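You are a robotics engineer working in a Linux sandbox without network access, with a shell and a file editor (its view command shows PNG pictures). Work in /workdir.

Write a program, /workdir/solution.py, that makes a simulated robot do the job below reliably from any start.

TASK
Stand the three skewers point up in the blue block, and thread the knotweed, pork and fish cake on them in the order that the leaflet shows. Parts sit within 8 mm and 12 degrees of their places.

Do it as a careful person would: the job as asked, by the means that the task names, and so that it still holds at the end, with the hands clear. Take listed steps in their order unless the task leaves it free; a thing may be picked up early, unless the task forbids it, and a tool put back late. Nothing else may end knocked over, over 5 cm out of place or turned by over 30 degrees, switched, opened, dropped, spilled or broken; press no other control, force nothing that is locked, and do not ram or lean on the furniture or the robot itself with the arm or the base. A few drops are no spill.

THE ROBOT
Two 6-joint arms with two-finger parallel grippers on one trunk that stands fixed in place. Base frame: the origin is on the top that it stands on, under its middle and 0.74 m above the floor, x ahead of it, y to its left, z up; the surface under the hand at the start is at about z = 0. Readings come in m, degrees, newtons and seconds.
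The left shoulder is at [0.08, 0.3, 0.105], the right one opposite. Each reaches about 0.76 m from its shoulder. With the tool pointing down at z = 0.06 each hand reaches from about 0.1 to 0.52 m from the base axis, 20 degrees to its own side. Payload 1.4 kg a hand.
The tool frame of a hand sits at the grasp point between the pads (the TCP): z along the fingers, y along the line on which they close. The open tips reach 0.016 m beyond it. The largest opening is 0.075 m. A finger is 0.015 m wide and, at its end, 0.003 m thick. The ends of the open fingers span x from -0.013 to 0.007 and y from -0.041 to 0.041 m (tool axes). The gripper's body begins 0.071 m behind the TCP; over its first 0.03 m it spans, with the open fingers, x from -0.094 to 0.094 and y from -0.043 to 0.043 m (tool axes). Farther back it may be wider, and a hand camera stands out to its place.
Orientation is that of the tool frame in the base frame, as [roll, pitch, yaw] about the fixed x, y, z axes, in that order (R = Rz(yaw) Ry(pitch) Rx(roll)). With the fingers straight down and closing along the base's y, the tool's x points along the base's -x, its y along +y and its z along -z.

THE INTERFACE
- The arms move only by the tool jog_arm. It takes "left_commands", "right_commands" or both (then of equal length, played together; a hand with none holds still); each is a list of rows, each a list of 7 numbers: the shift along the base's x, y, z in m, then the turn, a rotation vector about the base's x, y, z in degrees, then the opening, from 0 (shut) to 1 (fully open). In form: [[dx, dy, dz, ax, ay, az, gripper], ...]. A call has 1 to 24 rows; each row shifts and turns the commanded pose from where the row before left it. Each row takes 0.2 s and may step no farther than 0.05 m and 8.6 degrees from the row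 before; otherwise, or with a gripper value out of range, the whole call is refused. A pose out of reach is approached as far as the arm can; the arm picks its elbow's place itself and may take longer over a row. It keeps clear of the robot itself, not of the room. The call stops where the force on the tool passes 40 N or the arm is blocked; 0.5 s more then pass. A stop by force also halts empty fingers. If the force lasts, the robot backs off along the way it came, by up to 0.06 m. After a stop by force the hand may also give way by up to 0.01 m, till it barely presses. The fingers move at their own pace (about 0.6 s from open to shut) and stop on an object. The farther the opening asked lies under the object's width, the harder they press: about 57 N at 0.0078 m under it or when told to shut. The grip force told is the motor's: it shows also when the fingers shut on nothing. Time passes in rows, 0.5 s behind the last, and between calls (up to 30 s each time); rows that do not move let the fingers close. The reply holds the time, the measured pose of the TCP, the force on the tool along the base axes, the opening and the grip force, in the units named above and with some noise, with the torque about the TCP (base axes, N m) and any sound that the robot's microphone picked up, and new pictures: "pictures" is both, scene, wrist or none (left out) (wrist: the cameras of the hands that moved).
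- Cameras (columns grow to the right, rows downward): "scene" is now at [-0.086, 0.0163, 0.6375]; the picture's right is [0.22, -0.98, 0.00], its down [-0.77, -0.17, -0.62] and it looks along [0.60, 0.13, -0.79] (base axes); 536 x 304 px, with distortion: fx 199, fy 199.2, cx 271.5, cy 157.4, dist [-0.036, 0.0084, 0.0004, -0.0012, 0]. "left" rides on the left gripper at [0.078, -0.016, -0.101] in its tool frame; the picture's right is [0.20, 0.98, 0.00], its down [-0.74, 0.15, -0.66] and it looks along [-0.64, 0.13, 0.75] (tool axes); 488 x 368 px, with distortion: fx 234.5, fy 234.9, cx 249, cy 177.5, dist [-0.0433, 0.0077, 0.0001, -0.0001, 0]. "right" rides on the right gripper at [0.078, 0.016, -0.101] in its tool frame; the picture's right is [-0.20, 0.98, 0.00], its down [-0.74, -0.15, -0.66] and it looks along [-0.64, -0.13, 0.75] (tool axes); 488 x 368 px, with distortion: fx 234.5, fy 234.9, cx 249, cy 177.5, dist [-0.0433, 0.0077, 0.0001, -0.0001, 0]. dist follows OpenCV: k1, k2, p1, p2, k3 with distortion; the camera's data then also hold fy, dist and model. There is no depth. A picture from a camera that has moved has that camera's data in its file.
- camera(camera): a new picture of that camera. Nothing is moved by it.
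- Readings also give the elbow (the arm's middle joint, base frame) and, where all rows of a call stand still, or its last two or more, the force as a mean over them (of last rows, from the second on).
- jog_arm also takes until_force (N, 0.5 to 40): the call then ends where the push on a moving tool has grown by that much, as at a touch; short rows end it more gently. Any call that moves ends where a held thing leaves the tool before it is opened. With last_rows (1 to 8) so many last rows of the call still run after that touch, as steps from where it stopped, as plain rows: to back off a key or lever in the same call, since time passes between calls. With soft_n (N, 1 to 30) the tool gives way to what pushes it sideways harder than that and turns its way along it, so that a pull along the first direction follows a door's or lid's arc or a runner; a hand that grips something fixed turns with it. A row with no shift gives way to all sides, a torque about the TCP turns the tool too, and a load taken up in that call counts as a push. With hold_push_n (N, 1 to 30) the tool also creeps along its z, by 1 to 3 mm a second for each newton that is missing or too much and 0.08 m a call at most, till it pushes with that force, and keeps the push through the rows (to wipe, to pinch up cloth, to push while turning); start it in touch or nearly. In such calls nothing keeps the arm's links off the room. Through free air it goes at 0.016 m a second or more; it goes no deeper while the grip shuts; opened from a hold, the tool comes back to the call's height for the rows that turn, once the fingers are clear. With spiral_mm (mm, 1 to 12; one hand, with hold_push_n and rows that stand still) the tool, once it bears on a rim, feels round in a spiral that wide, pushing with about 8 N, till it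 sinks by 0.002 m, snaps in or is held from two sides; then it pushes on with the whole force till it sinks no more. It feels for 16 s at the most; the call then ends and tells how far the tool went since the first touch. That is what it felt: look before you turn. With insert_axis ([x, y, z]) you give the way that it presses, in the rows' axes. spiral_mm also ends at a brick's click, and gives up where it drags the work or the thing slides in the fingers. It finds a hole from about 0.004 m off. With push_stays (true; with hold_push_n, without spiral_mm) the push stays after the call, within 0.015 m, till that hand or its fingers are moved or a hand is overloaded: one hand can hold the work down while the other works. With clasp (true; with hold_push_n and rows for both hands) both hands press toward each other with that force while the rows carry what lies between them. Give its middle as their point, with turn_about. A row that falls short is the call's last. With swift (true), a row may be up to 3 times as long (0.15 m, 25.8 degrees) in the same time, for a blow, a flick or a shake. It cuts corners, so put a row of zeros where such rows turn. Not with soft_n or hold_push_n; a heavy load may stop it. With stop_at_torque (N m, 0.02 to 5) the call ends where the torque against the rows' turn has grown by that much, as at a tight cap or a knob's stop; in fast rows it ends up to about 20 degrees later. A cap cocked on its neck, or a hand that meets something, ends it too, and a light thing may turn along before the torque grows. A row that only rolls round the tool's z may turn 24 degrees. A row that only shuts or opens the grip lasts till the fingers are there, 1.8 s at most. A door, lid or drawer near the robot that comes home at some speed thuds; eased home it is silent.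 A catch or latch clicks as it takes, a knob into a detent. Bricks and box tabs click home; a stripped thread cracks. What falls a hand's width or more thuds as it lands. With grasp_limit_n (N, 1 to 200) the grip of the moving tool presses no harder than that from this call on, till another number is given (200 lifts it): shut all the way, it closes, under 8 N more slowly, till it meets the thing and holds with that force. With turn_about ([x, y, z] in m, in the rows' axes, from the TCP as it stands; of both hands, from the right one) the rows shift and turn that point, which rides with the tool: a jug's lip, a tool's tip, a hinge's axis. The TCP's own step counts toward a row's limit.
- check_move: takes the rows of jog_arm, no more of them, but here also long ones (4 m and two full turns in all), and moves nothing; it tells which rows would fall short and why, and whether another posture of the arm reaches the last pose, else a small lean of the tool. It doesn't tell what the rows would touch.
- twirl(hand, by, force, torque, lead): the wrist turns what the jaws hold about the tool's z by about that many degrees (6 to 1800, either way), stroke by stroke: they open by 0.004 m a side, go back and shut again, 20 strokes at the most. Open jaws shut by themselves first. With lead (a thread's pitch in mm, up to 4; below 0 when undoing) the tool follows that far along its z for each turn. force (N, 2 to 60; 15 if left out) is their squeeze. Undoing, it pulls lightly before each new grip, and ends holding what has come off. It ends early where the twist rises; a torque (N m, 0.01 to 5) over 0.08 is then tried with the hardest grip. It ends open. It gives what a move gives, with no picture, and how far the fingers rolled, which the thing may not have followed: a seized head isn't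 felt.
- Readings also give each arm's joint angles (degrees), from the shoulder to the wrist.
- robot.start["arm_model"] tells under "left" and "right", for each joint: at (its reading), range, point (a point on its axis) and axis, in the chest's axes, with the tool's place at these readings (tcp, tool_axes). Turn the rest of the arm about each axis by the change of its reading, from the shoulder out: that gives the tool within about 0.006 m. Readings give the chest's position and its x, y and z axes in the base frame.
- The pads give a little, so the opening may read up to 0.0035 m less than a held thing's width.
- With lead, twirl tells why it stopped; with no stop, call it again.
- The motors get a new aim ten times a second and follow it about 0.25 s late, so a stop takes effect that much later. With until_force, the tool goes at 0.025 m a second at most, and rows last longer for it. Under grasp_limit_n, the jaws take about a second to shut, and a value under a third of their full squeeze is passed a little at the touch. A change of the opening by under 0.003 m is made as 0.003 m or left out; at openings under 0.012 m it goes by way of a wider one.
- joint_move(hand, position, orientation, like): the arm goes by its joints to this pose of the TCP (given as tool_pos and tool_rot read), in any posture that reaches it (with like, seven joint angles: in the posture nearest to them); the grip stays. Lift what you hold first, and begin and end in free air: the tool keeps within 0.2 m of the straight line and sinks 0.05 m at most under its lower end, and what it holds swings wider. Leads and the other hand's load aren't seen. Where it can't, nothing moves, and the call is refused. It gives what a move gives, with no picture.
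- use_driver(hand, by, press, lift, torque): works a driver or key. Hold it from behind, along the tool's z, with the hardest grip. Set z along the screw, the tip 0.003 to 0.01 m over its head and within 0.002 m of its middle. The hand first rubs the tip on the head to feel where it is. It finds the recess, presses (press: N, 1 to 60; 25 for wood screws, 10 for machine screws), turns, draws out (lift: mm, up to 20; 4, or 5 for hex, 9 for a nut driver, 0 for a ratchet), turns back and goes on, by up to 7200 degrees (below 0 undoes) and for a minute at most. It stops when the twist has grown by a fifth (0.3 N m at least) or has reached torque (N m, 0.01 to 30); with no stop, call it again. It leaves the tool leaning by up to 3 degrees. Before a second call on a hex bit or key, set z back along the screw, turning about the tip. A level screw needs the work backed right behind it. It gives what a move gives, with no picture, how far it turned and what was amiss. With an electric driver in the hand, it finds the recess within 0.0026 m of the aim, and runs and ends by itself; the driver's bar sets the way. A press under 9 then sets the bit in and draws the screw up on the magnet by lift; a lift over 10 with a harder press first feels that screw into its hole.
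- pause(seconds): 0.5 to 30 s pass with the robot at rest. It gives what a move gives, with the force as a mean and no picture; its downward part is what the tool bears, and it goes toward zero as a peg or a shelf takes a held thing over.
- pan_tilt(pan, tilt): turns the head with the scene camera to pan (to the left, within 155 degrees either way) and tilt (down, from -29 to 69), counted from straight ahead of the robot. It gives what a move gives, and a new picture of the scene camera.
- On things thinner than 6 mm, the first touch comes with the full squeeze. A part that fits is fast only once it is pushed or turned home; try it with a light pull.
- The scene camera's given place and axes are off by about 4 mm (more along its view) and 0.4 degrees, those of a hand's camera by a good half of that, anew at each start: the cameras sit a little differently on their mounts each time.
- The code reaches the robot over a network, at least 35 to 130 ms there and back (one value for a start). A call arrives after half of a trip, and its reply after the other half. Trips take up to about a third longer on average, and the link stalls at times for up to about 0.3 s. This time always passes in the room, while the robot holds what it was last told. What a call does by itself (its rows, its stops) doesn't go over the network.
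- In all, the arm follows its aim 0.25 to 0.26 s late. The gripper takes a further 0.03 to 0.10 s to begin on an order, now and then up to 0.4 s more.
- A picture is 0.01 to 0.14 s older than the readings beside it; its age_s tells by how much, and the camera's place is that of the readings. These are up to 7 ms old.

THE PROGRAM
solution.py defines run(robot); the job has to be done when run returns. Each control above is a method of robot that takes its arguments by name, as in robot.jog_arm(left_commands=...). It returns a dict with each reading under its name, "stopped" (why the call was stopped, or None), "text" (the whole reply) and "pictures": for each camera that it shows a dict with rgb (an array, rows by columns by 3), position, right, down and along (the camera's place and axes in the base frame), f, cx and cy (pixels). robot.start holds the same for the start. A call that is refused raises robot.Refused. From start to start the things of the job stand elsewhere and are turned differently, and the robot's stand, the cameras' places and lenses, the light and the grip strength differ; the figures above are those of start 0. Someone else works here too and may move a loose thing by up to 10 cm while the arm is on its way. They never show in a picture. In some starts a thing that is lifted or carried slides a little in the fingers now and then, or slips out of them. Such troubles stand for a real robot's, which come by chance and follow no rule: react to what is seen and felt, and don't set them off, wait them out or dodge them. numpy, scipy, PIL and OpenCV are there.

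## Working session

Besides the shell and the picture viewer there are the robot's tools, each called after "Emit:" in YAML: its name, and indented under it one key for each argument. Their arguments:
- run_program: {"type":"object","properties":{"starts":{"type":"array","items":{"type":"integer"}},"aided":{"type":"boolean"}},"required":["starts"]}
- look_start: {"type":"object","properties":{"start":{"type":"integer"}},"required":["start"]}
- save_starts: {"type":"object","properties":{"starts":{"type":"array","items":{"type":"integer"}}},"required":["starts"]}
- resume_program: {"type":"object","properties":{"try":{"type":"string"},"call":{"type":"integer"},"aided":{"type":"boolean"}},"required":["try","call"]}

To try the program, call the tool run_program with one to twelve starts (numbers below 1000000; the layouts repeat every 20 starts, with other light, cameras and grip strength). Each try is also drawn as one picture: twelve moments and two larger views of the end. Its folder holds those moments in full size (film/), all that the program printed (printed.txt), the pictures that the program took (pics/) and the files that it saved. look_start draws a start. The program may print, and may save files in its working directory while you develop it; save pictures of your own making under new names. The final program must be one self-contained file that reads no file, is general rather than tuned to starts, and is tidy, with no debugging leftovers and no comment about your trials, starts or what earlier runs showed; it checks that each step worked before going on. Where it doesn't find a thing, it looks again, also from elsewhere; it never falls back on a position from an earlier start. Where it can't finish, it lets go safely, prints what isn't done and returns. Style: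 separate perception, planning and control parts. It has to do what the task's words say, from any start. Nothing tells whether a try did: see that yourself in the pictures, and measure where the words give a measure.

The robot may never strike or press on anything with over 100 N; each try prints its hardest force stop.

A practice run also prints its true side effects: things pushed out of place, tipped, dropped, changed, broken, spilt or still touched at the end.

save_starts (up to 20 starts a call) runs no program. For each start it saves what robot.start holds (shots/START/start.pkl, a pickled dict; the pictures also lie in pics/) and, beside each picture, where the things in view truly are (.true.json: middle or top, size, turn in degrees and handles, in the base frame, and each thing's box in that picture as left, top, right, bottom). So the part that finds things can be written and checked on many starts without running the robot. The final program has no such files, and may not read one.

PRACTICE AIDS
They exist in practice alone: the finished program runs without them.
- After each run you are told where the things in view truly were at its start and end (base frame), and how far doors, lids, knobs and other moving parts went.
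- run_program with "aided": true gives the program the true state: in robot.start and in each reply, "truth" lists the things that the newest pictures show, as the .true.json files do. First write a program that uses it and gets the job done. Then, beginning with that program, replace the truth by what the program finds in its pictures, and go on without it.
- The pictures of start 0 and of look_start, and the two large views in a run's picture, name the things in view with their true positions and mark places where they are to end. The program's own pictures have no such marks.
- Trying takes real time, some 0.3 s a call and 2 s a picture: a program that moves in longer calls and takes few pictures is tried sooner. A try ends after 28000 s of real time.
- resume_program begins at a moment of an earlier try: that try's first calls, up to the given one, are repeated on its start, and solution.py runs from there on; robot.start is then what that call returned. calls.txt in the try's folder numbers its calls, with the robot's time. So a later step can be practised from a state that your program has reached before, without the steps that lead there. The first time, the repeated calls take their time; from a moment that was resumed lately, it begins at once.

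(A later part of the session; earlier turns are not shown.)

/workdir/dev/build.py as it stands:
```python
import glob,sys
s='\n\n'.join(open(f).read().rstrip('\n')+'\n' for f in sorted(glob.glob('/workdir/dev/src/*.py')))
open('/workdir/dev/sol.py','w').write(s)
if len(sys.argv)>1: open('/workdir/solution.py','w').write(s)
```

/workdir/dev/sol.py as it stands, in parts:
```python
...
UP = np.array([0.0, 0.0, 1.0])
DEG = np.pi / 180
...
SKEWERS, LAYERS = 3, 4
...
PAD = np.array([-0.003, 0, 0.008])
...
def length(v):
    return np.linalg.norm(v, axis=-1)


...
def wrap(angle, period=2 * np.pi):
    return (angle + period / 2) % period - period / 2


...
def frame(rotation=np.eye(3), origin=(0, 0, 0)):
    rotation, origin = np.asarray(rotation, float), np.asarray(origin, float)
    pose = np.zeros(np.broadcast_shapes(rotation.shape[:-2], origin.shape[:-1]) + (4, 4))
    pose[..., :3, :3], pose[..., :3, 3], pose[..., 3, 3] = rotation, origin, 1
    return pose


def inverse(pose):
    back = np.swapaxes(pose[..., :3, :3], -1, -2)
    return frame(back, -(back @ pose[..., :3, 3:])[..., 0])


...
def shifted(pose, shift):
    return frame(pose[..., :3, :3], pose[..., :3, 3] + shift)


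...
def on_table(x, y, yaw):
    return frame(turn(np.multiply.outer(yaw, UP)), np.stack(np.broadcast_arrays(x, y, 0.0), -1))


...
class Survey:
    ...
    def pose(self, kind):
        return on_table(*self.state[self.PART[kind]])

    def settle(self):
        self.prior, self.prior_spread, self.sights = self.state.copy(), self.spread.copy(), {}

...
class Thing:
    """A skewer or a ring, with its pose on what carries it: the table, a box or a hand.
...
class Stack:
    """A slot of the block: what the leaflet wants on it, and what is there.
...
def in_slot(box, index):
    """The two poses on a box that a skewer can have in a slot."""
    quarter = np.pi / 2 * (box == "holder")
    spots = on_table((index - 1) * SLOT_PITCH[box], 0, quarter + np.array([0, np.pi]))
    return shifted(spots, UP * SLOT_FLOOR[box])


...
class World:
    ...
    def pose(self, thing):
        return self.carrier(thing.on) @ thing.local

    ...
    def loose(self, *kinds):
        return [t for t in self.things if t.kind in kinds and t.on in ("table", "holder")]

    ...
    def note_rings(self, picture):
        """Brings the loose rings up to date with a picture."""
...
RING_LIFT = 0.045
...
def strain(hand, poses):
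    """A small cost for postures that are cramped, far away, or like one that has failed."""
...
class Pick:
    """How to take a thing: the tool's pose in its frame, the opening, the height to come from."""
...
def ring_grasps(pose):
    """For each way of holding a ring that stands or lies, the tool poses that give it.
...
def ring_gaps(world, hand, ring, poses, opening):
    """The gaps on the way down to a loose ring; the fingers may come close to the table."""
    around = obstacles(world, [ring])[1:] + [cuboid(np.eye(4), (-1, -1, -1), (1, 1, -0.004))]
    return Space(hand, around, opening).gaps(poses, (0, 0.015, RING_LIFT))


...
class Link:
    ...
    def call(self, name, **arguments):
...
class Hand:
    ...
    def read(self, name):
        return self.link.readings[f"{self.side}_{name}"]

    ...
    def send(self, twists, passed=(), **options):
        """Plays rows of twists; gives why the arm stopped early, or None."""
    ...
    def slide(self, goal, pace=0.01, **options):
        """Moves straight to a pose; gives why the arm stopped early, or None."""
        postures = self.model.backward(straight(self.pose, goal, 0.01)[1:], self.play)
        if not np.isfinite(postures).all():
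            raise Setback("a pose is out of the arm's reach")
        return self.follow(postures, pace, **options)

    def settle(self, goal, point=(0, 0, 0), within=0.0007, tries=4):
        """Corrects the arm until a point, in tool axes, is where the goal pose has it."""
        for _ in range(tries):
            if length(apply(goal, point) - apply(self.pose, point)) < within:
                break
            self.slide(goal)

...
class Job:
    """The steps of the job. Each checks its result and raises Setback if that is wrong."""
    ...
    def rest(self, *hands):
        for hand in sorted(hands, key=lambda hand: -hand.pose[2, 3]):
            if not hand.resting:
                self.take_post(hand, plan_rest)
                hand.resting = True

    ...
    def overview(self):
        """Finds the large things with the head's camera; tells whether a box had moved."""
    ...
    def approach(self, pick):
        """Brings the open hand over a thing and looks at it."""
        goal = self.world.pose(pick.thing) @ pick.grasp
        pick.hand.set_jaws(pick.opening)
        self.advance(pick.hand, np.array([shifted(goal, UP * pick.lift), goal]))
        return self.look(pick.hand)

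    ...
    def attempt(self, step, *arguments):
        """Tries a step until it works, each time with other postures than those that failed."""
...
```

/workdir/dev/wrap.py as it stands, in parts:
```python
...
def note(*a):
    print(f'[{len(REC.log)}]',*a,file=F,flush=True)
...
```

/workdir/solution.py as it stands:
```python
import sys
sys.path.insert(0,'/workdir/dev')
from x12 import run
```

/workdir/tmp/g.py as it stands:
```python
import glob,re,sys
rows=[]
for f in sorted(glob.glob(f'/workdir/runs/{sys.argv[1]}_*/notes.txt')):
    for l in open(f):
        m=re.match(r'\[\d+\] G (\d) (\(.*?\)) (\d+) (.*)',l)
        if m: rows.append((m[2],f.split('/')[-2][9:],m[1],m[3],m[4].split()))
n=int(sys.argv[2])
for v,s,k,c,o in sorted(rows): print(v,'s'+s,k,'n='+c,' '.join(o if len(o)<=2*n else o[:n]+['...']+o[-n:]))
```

```bash
cd /workdir; for i in 7 8 9 10; do echo == x$i; grep -n '"""\|VARIANT' dev/x$i.py | head -6 | cut -c1-260; done; for r in 018 019 020 021 022; do echo $r $(cat runs/${r}_*/solution.py | grep import | sort -u | tr '\n' ' '); done; python3 tmp/g.py 021 5 | cut -c1-260
```

```text
== x7
1:"""pork: response to ways of closing"""
== x8
1:"""pork: lightest grip"""
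== x9
== x10
1:"""pork: variants of closing, repeated until it breaks"""
7:VARIANTS=['pure8','move8','wide','lim1','small','wedge']
25:        v=VARIANTS[(index*3+k)%len(VARIANTS)];out=[];zero=0
018 from x7 import run import sys
019 from x8 import run import sys
020 from x9 import run import sys
021 from x10 import run import sys
022 from x11 import run import sys
```

```bash
cd /workdir; sed -n 18,45p dev/x10.py; grep -h ' G ' runs/019_*/notes.txt runs/020_*/notes.txt | cut -c1-300 | head -30
```

```text
    def go(w,n=2,move=0,**k):
        t=self.link.readings['time_s'];hand.jaws=w/1000;tw=np.zeros((n,6));tw[:,5]=move*.0003*(-1)**np.arange(n);st=hand.send(tw,**k)
        return '%.1f/%.1f%s(%.1f)'%(hand.opening*1000,hand.read('grasp_force'),'!'*bool(st),self.link.readings['time_s']-t)
    def truth(p):
        r=self.link.call('camera',camera='right');t=min((t for t in r['truth'] if t['name']=='pork roll'),key=lambda t:length(np.array(t['centre'])-p),default=None)
        return t and '(z%.0f t%s y%.0f)'%(t['centre'][2]*1000,t['tilt'],t['yaw'])
    for k,ring in enumerate(sorted(world.loose('pork'),key=lambda r:-r.local[1,3])):
        v=VARIANTS[(index*3+k)%len(VARIANTS)];out=[];zero=0
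        try:
            poses=dict(ring_grasps(ring.local))[30];g=ring_gaps(world,hand,ring,poses,.039)
            best=np.argsort(-(np.minimum(g,.006)-strain(hand,poses)))[0]
            pick=Pick(0,hand,ring,inverse(ring.local)@poses[best],.039,RING_LIFT);pl=ring.local
            world.note_rings(self.approach(pick));goal=shifted(poses[best],(ring.local-pl)[:3,3])
            hand.slide(shifted(goal,.03*UP))
            if v=='wedge':
                for cyc in range(9):
                    go(36);hand.slide(shifted(goal,.024*UP));pl=ring.local;world.note_rings(self.look(hand));goal=shifted(goal,(ring.local-pl)[:3,3])
                    go(24);hand.settle(shifted(goal,.023*UP),PAD,.0005)
                    hand.slide(goal,.003);e=apply(inverse(goal),apply(hand.pose,PAD))-PAD
                    a='e%.1f,%.1f,%.1f %.1f/%.1f'%(*e*1000,hand.opening*1000,hand.read('grasp_force'));hand.slide(shifted(goal,.03*UP),.007)
                    out.append(a+'>%.1f/%.1f%s'%(hand.opening*1000,hand.read('grasp_force'),truth(hand.pose[:3,3])))
                    hand.slide(shifted(goal,.001*UP),.005)
            else:
                hand.slide(goal,.008);hand.settle(goal,PAD,.001,2)
                for cyc in range(25 if v=='small' else 45):
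                    if v=='pure8': go(31);r=go(24,8)
                    if v=='move8': go(31);r=go(24,8,1)
                    if v=='wide': go(39);r=go(24)
[46] G 0 ask 26.9 n1 27.1/0.9 > 27.1/0.0 > 27.1/0.2 (z12 t0 y-88)
[55] G 0 ask 26.3 n3 27.1/0.2 27.1/0.1 26.0/0.5
[74] G 0 ask 26.3 n3 27.1/0.1 27.1/0.1 26.2/1.0 > 26.0/0.0 > 26.0/0.1 (z12 t0 y-89)
[82] G 0 ask 26.3 n3 27.1/0.0 27.1/0.0 26.2/0.7
[105] G 0 ask 25.7 n5 26.2/0.0 26.2/0.1 25.4/0.6 > 25.4/1.1 > 25.4/0.8 (z63 t0 y-93)
[112] G 0 ask 26.6 n2 27.3/0.1 26.5/0.8
[138] G 0 ask 25.1 n7 25.6/0.4 25.6/0.4 24.8/1.0 > 25.0/0.9 > 25.0/1.4 (z62 t0 y-96)
[146] G 0 ask 26.3 n3 26.9/0.1 26.9/0.1 26.0/1.0
[178] G 1 ask 25.1 n7 26.0/0.1 25.2/0.3 25.2/0.5 > 25.2/0.0 > 25.2/0.1 (z12 t0 y-92)
[206] G 1 ask 23.6 n12 24.4/0.1 24.4/0.1 23.3/0.1 BROKEN
[234] G 2 ask 25.7 n5 26.2/0.0 26.2/0.0 25.4/1.4 > 25.4/0.5 > 25.4/1.6 (z64 t0 y-89)
[245] G 2 ask 26.0 n4 26.5/0.0 26.7/0.1 25.6/0.6
[260] G 2 ask 26.9 n1 26.9/0.9 > 26.9/0.9 > 26.9/1.4 (z63 t1 y-90)
[274] G 2 ask 25.4 n6 25.8/0.1 25.8/0.1 25.2/0.7
[293] G 2 ask 26.3 n3 27.1/0.1 27.1/0.0 26.2/1.4 > 26.2/1.0 > 26.2/0.7 (z63 t1 y-91)
[307] G 2 ask 25.7 n5 26.2/0.0 26.2/0.1 25.4/1.3
[321] G 2 ask 26.6 n2 26.5/0.4 26.7/1.1 > 26.7/1.2 > 26.7/1.2 (z63 t0 y-88)
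[333] G 2 ask 26.0 n4 26.7/0.1 26.7/0.1 25.8/1.5
[56] G 0 ask 26.0 n4 27.0/0.0 26.1/0.2 26.4/1.1 > 26.4/1.1 > 26.4/1.0 (z63 t0 y-86)
[63] G 0 ask 26.6 n2 27.3/0.0 26.4/0.8
[80] G 0 ask 26.6 n2 26.7/0.3 26.7/0.7 > 26.7/0.7 > 26.7/0.8 (z64 t0 y-86)
[97] G 0 ask 25.1 n7 25.8/0.1 25.8/0.1 24.9/1.4
[123] G 0 ask 25.4 n6 26.1/0.0 26.1/0.0 25.2/0.7 > 24.9/0.1 > 24.9/0.1 (z12 t0 y-91)
[133] G 0 ask 26.3 n3 27.0/0.0 27.0/0.0 26.1/1.1
[161] G 0 ask 23.6 n12 24.0/0.1 24.0/0.1 24.0/0.0 BROKEN
[183] G 1 ask 26.3 n3 27.0/0.0 27.0/0.0 26.1/0.5 > 26.1/1.2 > 26.1/1.0 (z63 t1 y-91)
[203] G 1 ask 24.5 n9 25.2/0.1 25.2/0.1 24.6/1.5
[225] G 1 ask 26.0 n4 26.4/0.1 26.4/0.1 25.5/0.7 > 25.5/0.0 > 25.5/0.7 (z39 t1 y-88)
[229] G 1 ask 26.9 n1 26.7/0.9
[249] G 1 ask 26.0 n4 26.7/0.0 26.7/0.1 25.8/0.5 > 25.8/1.4 > 25.8/1.1 (z63 t1 y-86)grep: runs/020_*/notes.txt: No such file or directory
```

```bash
cd /workdir; sed -n 45,60p dev/x10.py; grep -h ' G ' runs/021_*/notes.txt | awk '{print $4, $5, $6,$7,$8,$9,$10,$11,$12,$13,$14,"...",$(NF-3),$(NF-2),$(NF-1),$NF}' | sort | cut -c1-260
```

```text
                    if v=='wide': go(39);r=go(24)
                    if v=='lim1': go(31,grasp_limit_n=200);r=go(24,6,grasp_limit_n=1)
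                    if v=='small':
                        go(30)
                        for w in (27,24):
                            for ask in (w+1.2,w+1.0,w+.8,w+.6):
                                r=go(ask)
                                if hand.opening*1000<w+1.5: break
                    out.append(r);zero=zero+1 if hand.read('grasp_force')<.35 else 0
                    if zero>2: break
            go(39,grasp_limit_n=200);hand.slide(shifted(goal,.045*UP))
        except Setback as e: note('G SET',e)
        note('G',k,v,len(out),*out)
Job.carry_out=carry_out
run=wrap.run
lim1 45 24.1/1.4(2.0) 24.5/1.3(2.0) 23.8/1.7!(1.2) 24.1/1.0!(2.1) 24.8/2.4(2.0) 24.5/4.3(1.8) 24.1/4.0(1.9) 24.8/3.0(2.0) 24.1/2.3(2.0) ... 24.8/0.6(1.9) 24.1/1.7!(2.2) 24.8/3.2(2.0) 24.1/1.4!(1.8)
lim1 45 24.2/1.0(2.0) 24.4/0.2!(1.4) 23.7/0.9(2.0) 23.9/1.5!(1.9) 22.3/2.1(2.1) 24.8/2.5(2.0) 23.9/0.2!(1.3) 24.6/1.1(2.0) 24.6/1.0(2.0) ... 24.2/0.4(2.1) 24.4/1.5(2.1) 24.6/1.1(2.1) 24.6/0.8(2.1)
lim1 45 24.3/2.3(1.8) 24.6/2.2(1.9) 24.0/1.1!(1.2) 22.4/2.0(2.3) 24.6/1.3(2.0) 24.3/2.0!(1.4) 24.3/1.3(2.0) 24.6/1.2(1.9) 24.3/2.4(1.9) ... 24.3/1.5(2.0) 24.6/2.2(1.9) 24.0/1.6(2.0) 24.3/2.3(2.0)
lim1 45 24.4/2.4(2.0) 24.6/1.8(1.9) 26.9/0.7(1.9) 27.1/1.1(1.8) 24.4/1.9(2.2) 24.6/1.3(2.0) 26.9/1.0(1.9) 26.9/1.3(1.9) 24.4/2.3(2.2) ... 24.6/1.3(1.9) 23.1/3.1!(2.5) 24.6/1.5(1.9) 24.8/1.5(2.0)
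move8 13 24.1/1.6(2.4) 22.7/2.3(2.4) 24.1/1.2(2.4) 23.8/1.5!(1.4) 24.1/0.6!(1.2) 22.4/2.2(2.3) 22.4/2.5(2.2) 25.2/0.0(2.6) 25.2/0.0(2.6) ... 22.4/2.3(2.2) 25.2/0.1(2.6) 23.5/0.0(2.6) 23.5/0.0(2.2)
move8 3 23.9/0.0(2.4) 23.9/0.1(2.4) 23.9/0.1(2.4)       ... 3 23.9/0.0(2.4) 23.9/0.1(2.4) 23.9/0.1(2.4)
move8 4 24.1/2.1(2.3) 23.7/0.2(2.2) 23.7/0.1(2.2) 23.7/0.0(2.3)      ... 24.1/2.1(2.3) 23.7/0.2(2.2) 23.7/0.1(2.2) 23.7/0.0(2.3)
move8 5 23.6/2.2!(1.0) 24.0/1.7!(1.0) 24.0/0.0(2.6) 24.0/0.0(2.4) 24.0/0.0(2.4)     ... 24.0/1.7!(1.0) 24.0/0.0(2.6) 24.0/0.0(2.4) 24.0/0.0(2.4)
pure8 15 24.4/1.7(2.5) 23.8/2.1!(1.0) 24.2/1.9(2.4) 23.0/3.8(2.6) 24.4/1.8(2.4) 23.4/3.2!(1.1) 23.6/2.3!(1.1) 23.6/2.1!(1.1) 23.8/0.7(2.4) ... 24.2/1.9(2.2) 24.4/0.1(2.8) 24.4/0.0(2.4) 24.4/0.1(2.4)
pure8 4 24.4/1.9(2.2) 25.2/0.1(2.4) 23.7/0.1(2.4) 23.7/0.1(2.4)      ... 24.4/1.9(2.2) 25.2/0.1(2.4) 23.7/0.1(2.4) 23.7/0.1(2.4)
pure8 7 22.6/2.5!(0.9) 23.8/0.7(2.2) 23.9/1.5(2.2) 24.1/1.1(2.6) 23.9/0.0(2.2) 23.9/0.0(2.4) 23.9/0.0(2.5)   ... 24.1/1.1(2.6) 23.9/0.0(2.2) 23.9/0.0(2.4) 23.9/0.0(2.5)
pure8 7 23.2/2.4(2.3) 22.7/1.9(2.6) 24.1/3.1!(1.8) 24.1/1.5(2.4) 23.8/0.1(2.6) 23.8/0.0(2.3) 23.8/0.0(2.2)   ... 24.1/1.5(2.4) 23.8/0.1(2.6) 23.8/0.0(2.3) 23.8/0.0(2.2)
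small 11 23.9/1.3(1.0) 24.4/1.1(1.0) 24.6/0.8(1.0) 23.9/0.9(1.0) 23.9/0.9(1.1) 24.4/0.8(1.0) 24.4/0.9(1.1) 24.6/0.8(1.1) 25.5/0.1(1.0) ... 24.6/0.8(1.1) 25.5/0.1(1.0) 25.5/0.0(1.0) 25.5/0.0(1.1)
small 14 24.5/1.0(1.0) 26.2/0.0(1.0) 24.8/2.7(1.0) 24.1/2.6(1.0) 24.5/1.7(1.0) 24.1/1.7(1.0) 24.1/1.7(0.9) 24.5/1.9(0.9) 24.1/1.8(0.9) ... 24.5/1.9(1.5) 25.5/0.1(0.9) 25.5/0.0(1.0) 25.5/0.1(0.9)
small 25 22.9/4.2(1.0) 25.2/10.6(1.7) 24.4/1.8(1.2) 24.6/1.6(1.0) 25.0/0.8(1.2) 24.4/2.1(1.2) 24.8/1.8(1.0) 25.2/1.2(1.2) 24.4/1.9(1.2) ... 24.6/3.0(1.0) 25.6/0.0(1.0) 25.6/0.0(1.0) 25.6/0.1(0.9)
small 7 25.0/1.7(1.0) 24.3/1.6(0.9) 24.3/0.7(0.9) 24.6/0.8(0.9) 25.6/0.0(1.0) 25.6/0.0(1.0) 25.6/0.1(1.0)   ... 24.6/0.8(0.9) 25.6/0.0(1.0) 25.6/0.0(1.0) 25.6/0.1(1.0)
wedge 9 e-6.5,-1.9,-8.5 23.9/1.9>23.5/0.0(z12 t0 y-85) e-6.4,-1.2,-9.5 23.9/0.3>23.7/0.0(z11 t0 y-84) e-4.9,-2.2,-9.8 ... e-6.7,-2.3,-6.3 24.4/0.4>24.4/1.2(z22 t3 y-73)
wedge 9 e-7.0,-0.8,-9.7 23.7/0.4>23.7/0.0(z11 t0 y-94) e-7.0,-1.4,-8.8 24.0/0.6>23.7/0.1(z10 t0 y-101) e-8.0,-3.6,-7.8 ... e-0.5,1.0,-0.7 24.0/0.1>24.0/0.1(z10 t0 y-113)
wedge 9 e-7.0,1.0,-6.8 23.8/0.8>23.5/0.0(z10 t0 y-85) e-6.6,0.9,-7.5 23.8/0.4>23.8/0.1(z10 t0 y-85) e-7.4,2.9,-7.5 ... e-5.6,2.5,-7.5 23.8/0.2>23.8/0.0(z10 t0 y-66)
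wedge 9 e-8.1,-1.2,-9.9 23.7/0.3>23.7/0.1(z11 t0 y-106) e-9.1,-2.4,-8.2 23.7/0.4>23.7/0.1(z11 t0 y-113) e-8.9,-5.6,-8.4 ... e-1.3,-1.2,-1.3 23.7/0.1>23.7/0.1(z11 t0 y-129)
wide 4 22.8/5.2!(1.0) 23.6/0.0(1.2) 23.6/0.0(1.2) 23.6/0.1(1.2)      ... 22.8/5.2!(1.0) 23.6/0.0(1.2) 23.6/0.0(1.2) 23.6/0.1(1.2)
wide 4 23.9/0.9(1.0) 23.7/0.0(1.9) 23.7/0.2(1.1) 23.7/0.0(1.2)      ... 23.9/0.9(1.0) 23.7/0.0(1.9) 23.7/0.2(1.1) 23.7/0.0(1.2)
wide 5 23.8/1.5(1.4) 23.8/0.5(1.1) 24.1/0.1(1.6) 24.1/0.1(1.2) 24.1/0.1(1.1)     ... 23.8/0.5(1.1) 24.1/0.1(1.6) 24.1/0.1(1.2) 24.1/0.1(1.1)
wide 6 23.2/1.9!(1.0) 22.6/2.1(1.8) 23.9/0.9(1.0) 23.9/0.3(1.2) 23.8/0.1(1.9) 23.8/0.0(1.2)    ... 23.9/0.9(1.0) 23.9/0.3(1.2) 23.8/0.1(1.9) 23.8/0.0(1.2)
```

```bash
cd /workdir; sed -n 8,60p dev/x7.py | cut -c1-220; grep -h ' G' runs/018_*/notes.txt | cut -c1-330 | head -40
```

```text
    self.overview()
    world.things=[Thing("skewer","holder",in_slot("holder",i)[0]) for i in range(SKEWERS)]
    self.attempt(self.take_stock)
    hand=self.hands['right'];self.attempt(self.calibrate,self.hands['left'],2);self.attempt(self.calibrate,hand,5)
    world.stacks=[Stack(['pork']*4) for _ in range(3)]
    self.attempt(self.scan_trays)
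    self.rest(self.hands['left'])
    def go(*ws):
        for w in ws: hand.jaws=w/1000;st=hand.send(np.zeros((2,6)))
        return '%.1f/%.1f%s'%(hand.opening*1000,hand.read('grasp_force'),'!'*bool(st))
    def ramp(a,b):
        go(a);r=self.link.call('jog_arm',right_commands=[[0,0,0,0,0,0,float(w/75)] for w in np.linspace(a,b,8)[1:]]);hand.jaws=b/1000
        return '%.1f/%.1f%s'%(hand.opening*1000,hand.read('grasp_force'),'!'*bool(r['stopped']))
    for k,ring in enumerate(sorted(world.loose('pork'),key=lambda r:-r.local[1,3])):
        try:
            poses=dict(ring_grasps(ring.local))[30];g=ring_gaps(world,hand,ring,poses,.039)
            best=np.argsort(-(np.minimum(g,.004)-strain(hand,poses)))[0]
            pick=Pick(0,hand,ring,inverse(ring.local)@poses[best],.039,RING_LIFT);pl=ring.local
            world.note_rings(self.approach(pick));goal=shifted(poses[best],(ring.local-pl)[:3,3])
            hand.slide(shifted(goal,.03*UP));hand.slide(goal,.008);hand.settle(goal,PAD,.001,2)
            if k==0:
                for a in (27,26.5,26,25.5,25,24.5,24,26,25,23.5,23,26,25,24): note('A',a,go(a+7,a+3.3,a))
            if k==1:
                note('B 32>25',*[go(32,25) for _ in range(8)]);note('B 32>28.3>25',*[go(32,28.3,25) for _ in range(6)]);note('B 30.6>23.6',*[go(30.6,23.6) for _ in range(8)]);note('B 32>25',*[go(32,25) for _ in range(2)]
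            if k==2:
                note('C 32>28.3>25',*[go(32,28.3,25) for _ in range(4)]);note('C ramp 32>25',*[ramp(32,25) for _ in range(4)]);note('C 31>27.3>24',*[go(31,27.3,24) for _ in range(6)]);note('C 39>25',*[go(39,25) for _ in 
            hand.set_jaws(.039);hand.slide(shifted(goal,.045*UP))
        except Setback as e: note('SET',e)
Job.carry_out=carry_out
run=wrap.run
```

```bash
cd /workdir; grep -h ' G ' runs/022_*/notes.txt | python3 -c "
import sys,re
for l in sorted(sys.stdin,key=lambda l:l.split('(')[1][:8]):
    m=re.match(r'\[\d+\] G (\d) (\(.*?\)) (\d+) (.*)',l)
    o=re.sub(r'\(z(\d+) t\S+ y\S+\)',r'z\1',m[4]); o=re.sub(r'\(\d\.\d\)','',o).split()
    print(m[2],m[3],' '.join(o[-5:]) if int(m[3])<26 else '')
" | cut -c1-220; grep -h -B3 -A3 'grasped' runs/025_start47/notes.txt 2>/dev/null | head -5; grep -n 'grasp_limit_n.: 1\b' runs/025_start47/calls.txt | head -3 | cut -c1-200; head -3 runs/025_start47/calls.txt | cut -c1-200
```

```text
(1, 22) 26 
(1, 22) 26 
(1, 22) 26 
(1, 22) 26 
(1, 22) 26 
(1, 22) 26 
(1, 24) 26 
(1, 24) 20 [24.4/1.0] 23.8/0.1! [23.8/0.0] 23.8/0.1 [23.8/0.1]
(1, 24) 26 
(1, 24) 26 
(1, 24) 6 [24.6/0.0] 23.7/0.1 [23.7/0.1] 23.7/0.0 [23.7/0.1]
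(1, 24) 6 [24.6/0.1] 21.8/0.2 [21.8/0.2] 21.8/0.1 [23.9/0.1]
(1.5, 24) 26 
(1.5, 24) 26 
(1.5, 24) 14 [23.9/0.0] 23.9/0.0 [21.8/0.1] 21.8/0.1 [23.9/0.1]
(1.5, 24) 24 [24.3/1.7] 23.7/0.1! [23.7/0.2] 24.6/0.0 [24.0/1.6]
(1.5, 24) 22 [24.5/1.3] 23.8/0.1! [23.8/0.1] 23.8/0.1 [23.8/0.0]
(1.5, 24) 8 [24.3/0.1!] 24.3/0.0 [22.4/0.3] 22.4/0.2 [24.3/0.0]
(2, 24) 14 [23.7/0.0] 23.9/0.1 [24.6/0.0] 24.6/0.1 [23.7/0.1]
(2, 24) 26 
(2, 24) 26 
(2, 24) 26 
(2, 24) 26 
(2, 24) 26 
1 1.2 s pan_tilt
2 4.6 s jog_arm
3 6.8 s jog_arm
```

```bash
cd /workdir; cat > dev/x13.py <<'E'
"""pork: closings under a force limit, with lifts, repeated until it dents"""
import wrap,sol,pickle,os
from sol import *
import wrap
from wrap import note
VARIANTS=[(1,0,0),(2,0,0),(1,22,0),(1,24,31)]
CYCLES=48
def carry_out(self):
    world,hands=self.world,self.hands.values()
    rnd=np.random.default_rng(int(self.link.readings['left_tool_pos'][2]*1e4)+int(self.link.readings['right_tool_pos'][0]*1e5))
    index=0
    while True:
        try: os.mkdir(f'/workdir/tmp/x13_{index}');break
        except FileExistsError: index+=1
        except OSError: index=int(rnd.integers(12));break
    self.overview()
    world.things=[Thing("skewer","holder",in_slot("holder",i)[0]) for i in range(SKEWERS)]
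    self.attempt(self.take_stock)
    hand=self.hands['right'];self.attempt(self.calibrate,self.hands['left'],2);self.attempt(self.calibrate,hand,5)
    world.stacks=[Stack(['pork']*4) for _ in range(3)]
    self.attempt(self.scan_trays)
    self.rest(self.hands['left'])
    def go(w,n=2,**k):
        hand.jaws=w/1000;st=hand.send(np.zeros((n,6)),**k)
        return '%.1f/%.1f%s'%(hand.opening*1000,hand.read('grasp_force'),'!'*bool(st))
    def truth(p):
        r=self.link.call('camera',camera='right');return min((t for t in r['truth'] if t['name']=='pork roll'),key=lambda t:length(np.array(t['centre'])-p),default=None)
    f=lambda:'>%.1f/%.1f'%(hand.opening*1000,hand.read('grasp_force'))
    for k,ring in enumerate(sorted(world.loose('pork'),key=lambda r:-r.local[1,3])):
        v=VARIANTS[(index*3+k)%len(VARIANTS)];out=[];zero=0
        try:
            poses=dict(ring_grasps(ring.local))[30];g=ring_gaps(world,hand,ring,poses,.039)
            best=np.argsort(-(np.minimum(g,.006)-strain(hand,poses)))[0]
            pick=Pick(0,hand,ring,inverse(ring.local)@poses[best],.039,RING_LIFT);pl=ring.local
            world.note_rings(self.approach(pick));goal=shifted(poses[best],(ring.local-pl)[:3,3])
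            hand.slide(shifted(goal,.03*UP));hand.slide(goal,.008);hand.settle(goal,PAD,.001,2)
            goal0=goal;c=ring.local[:3,3]
            for cyc in range(CYCLES):
                goal=on_table(c[0],c[1],rnd.uniform(-15,15)*DEG)@on_table(-c[0],-c[1],0)@goal0@frame(origin=[0,rnd.uniform(-.0012,.0012),0])
                hand.slide(goal,.012)
                if v[2]: go(v[2],1)
                r=go(v[1],6 if v[1] else 2,grasp_limit_n=v[0])
                hand.slide(shifted(goal,.014*UP),.007);r+=f()
                low=hand.read('grasp_force')<.35 or hand.opening<.0212
                if low:
                    t=truth(hand.pose[:3,3]);z=t['centre'][2]*1000 if t else -1;r+='(z%.0f)'%z
                    zero=zero+1 if z<16 or hand.opening<.0212 else 0
                else: zero=0
                out.append(r)
                if zero>2: break
                if zero and z<16: go(36,grasp_limit_n=200)
                hand.slide(shifted(goal,.001*UP),.007)
                go(float(rnd.choice([34,39])),1,grasp_limit_n=200)
            go(39,grasp_limit_n=200);hand.slide(shifted(goal,.045*UP))
        except Setback as e: note('G SET',e)
        note('G',k,v,len(out),*out)
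Job.carry_out=carry_out
run=wrap.run
E
python3 dev/build.py; rm -rf tmp/x13_*; printf "import sys\nsys.path.insert(0,'/workdir/dev')\nfrom x13 import run\n" > solution.py
```

```text
(no output)
```

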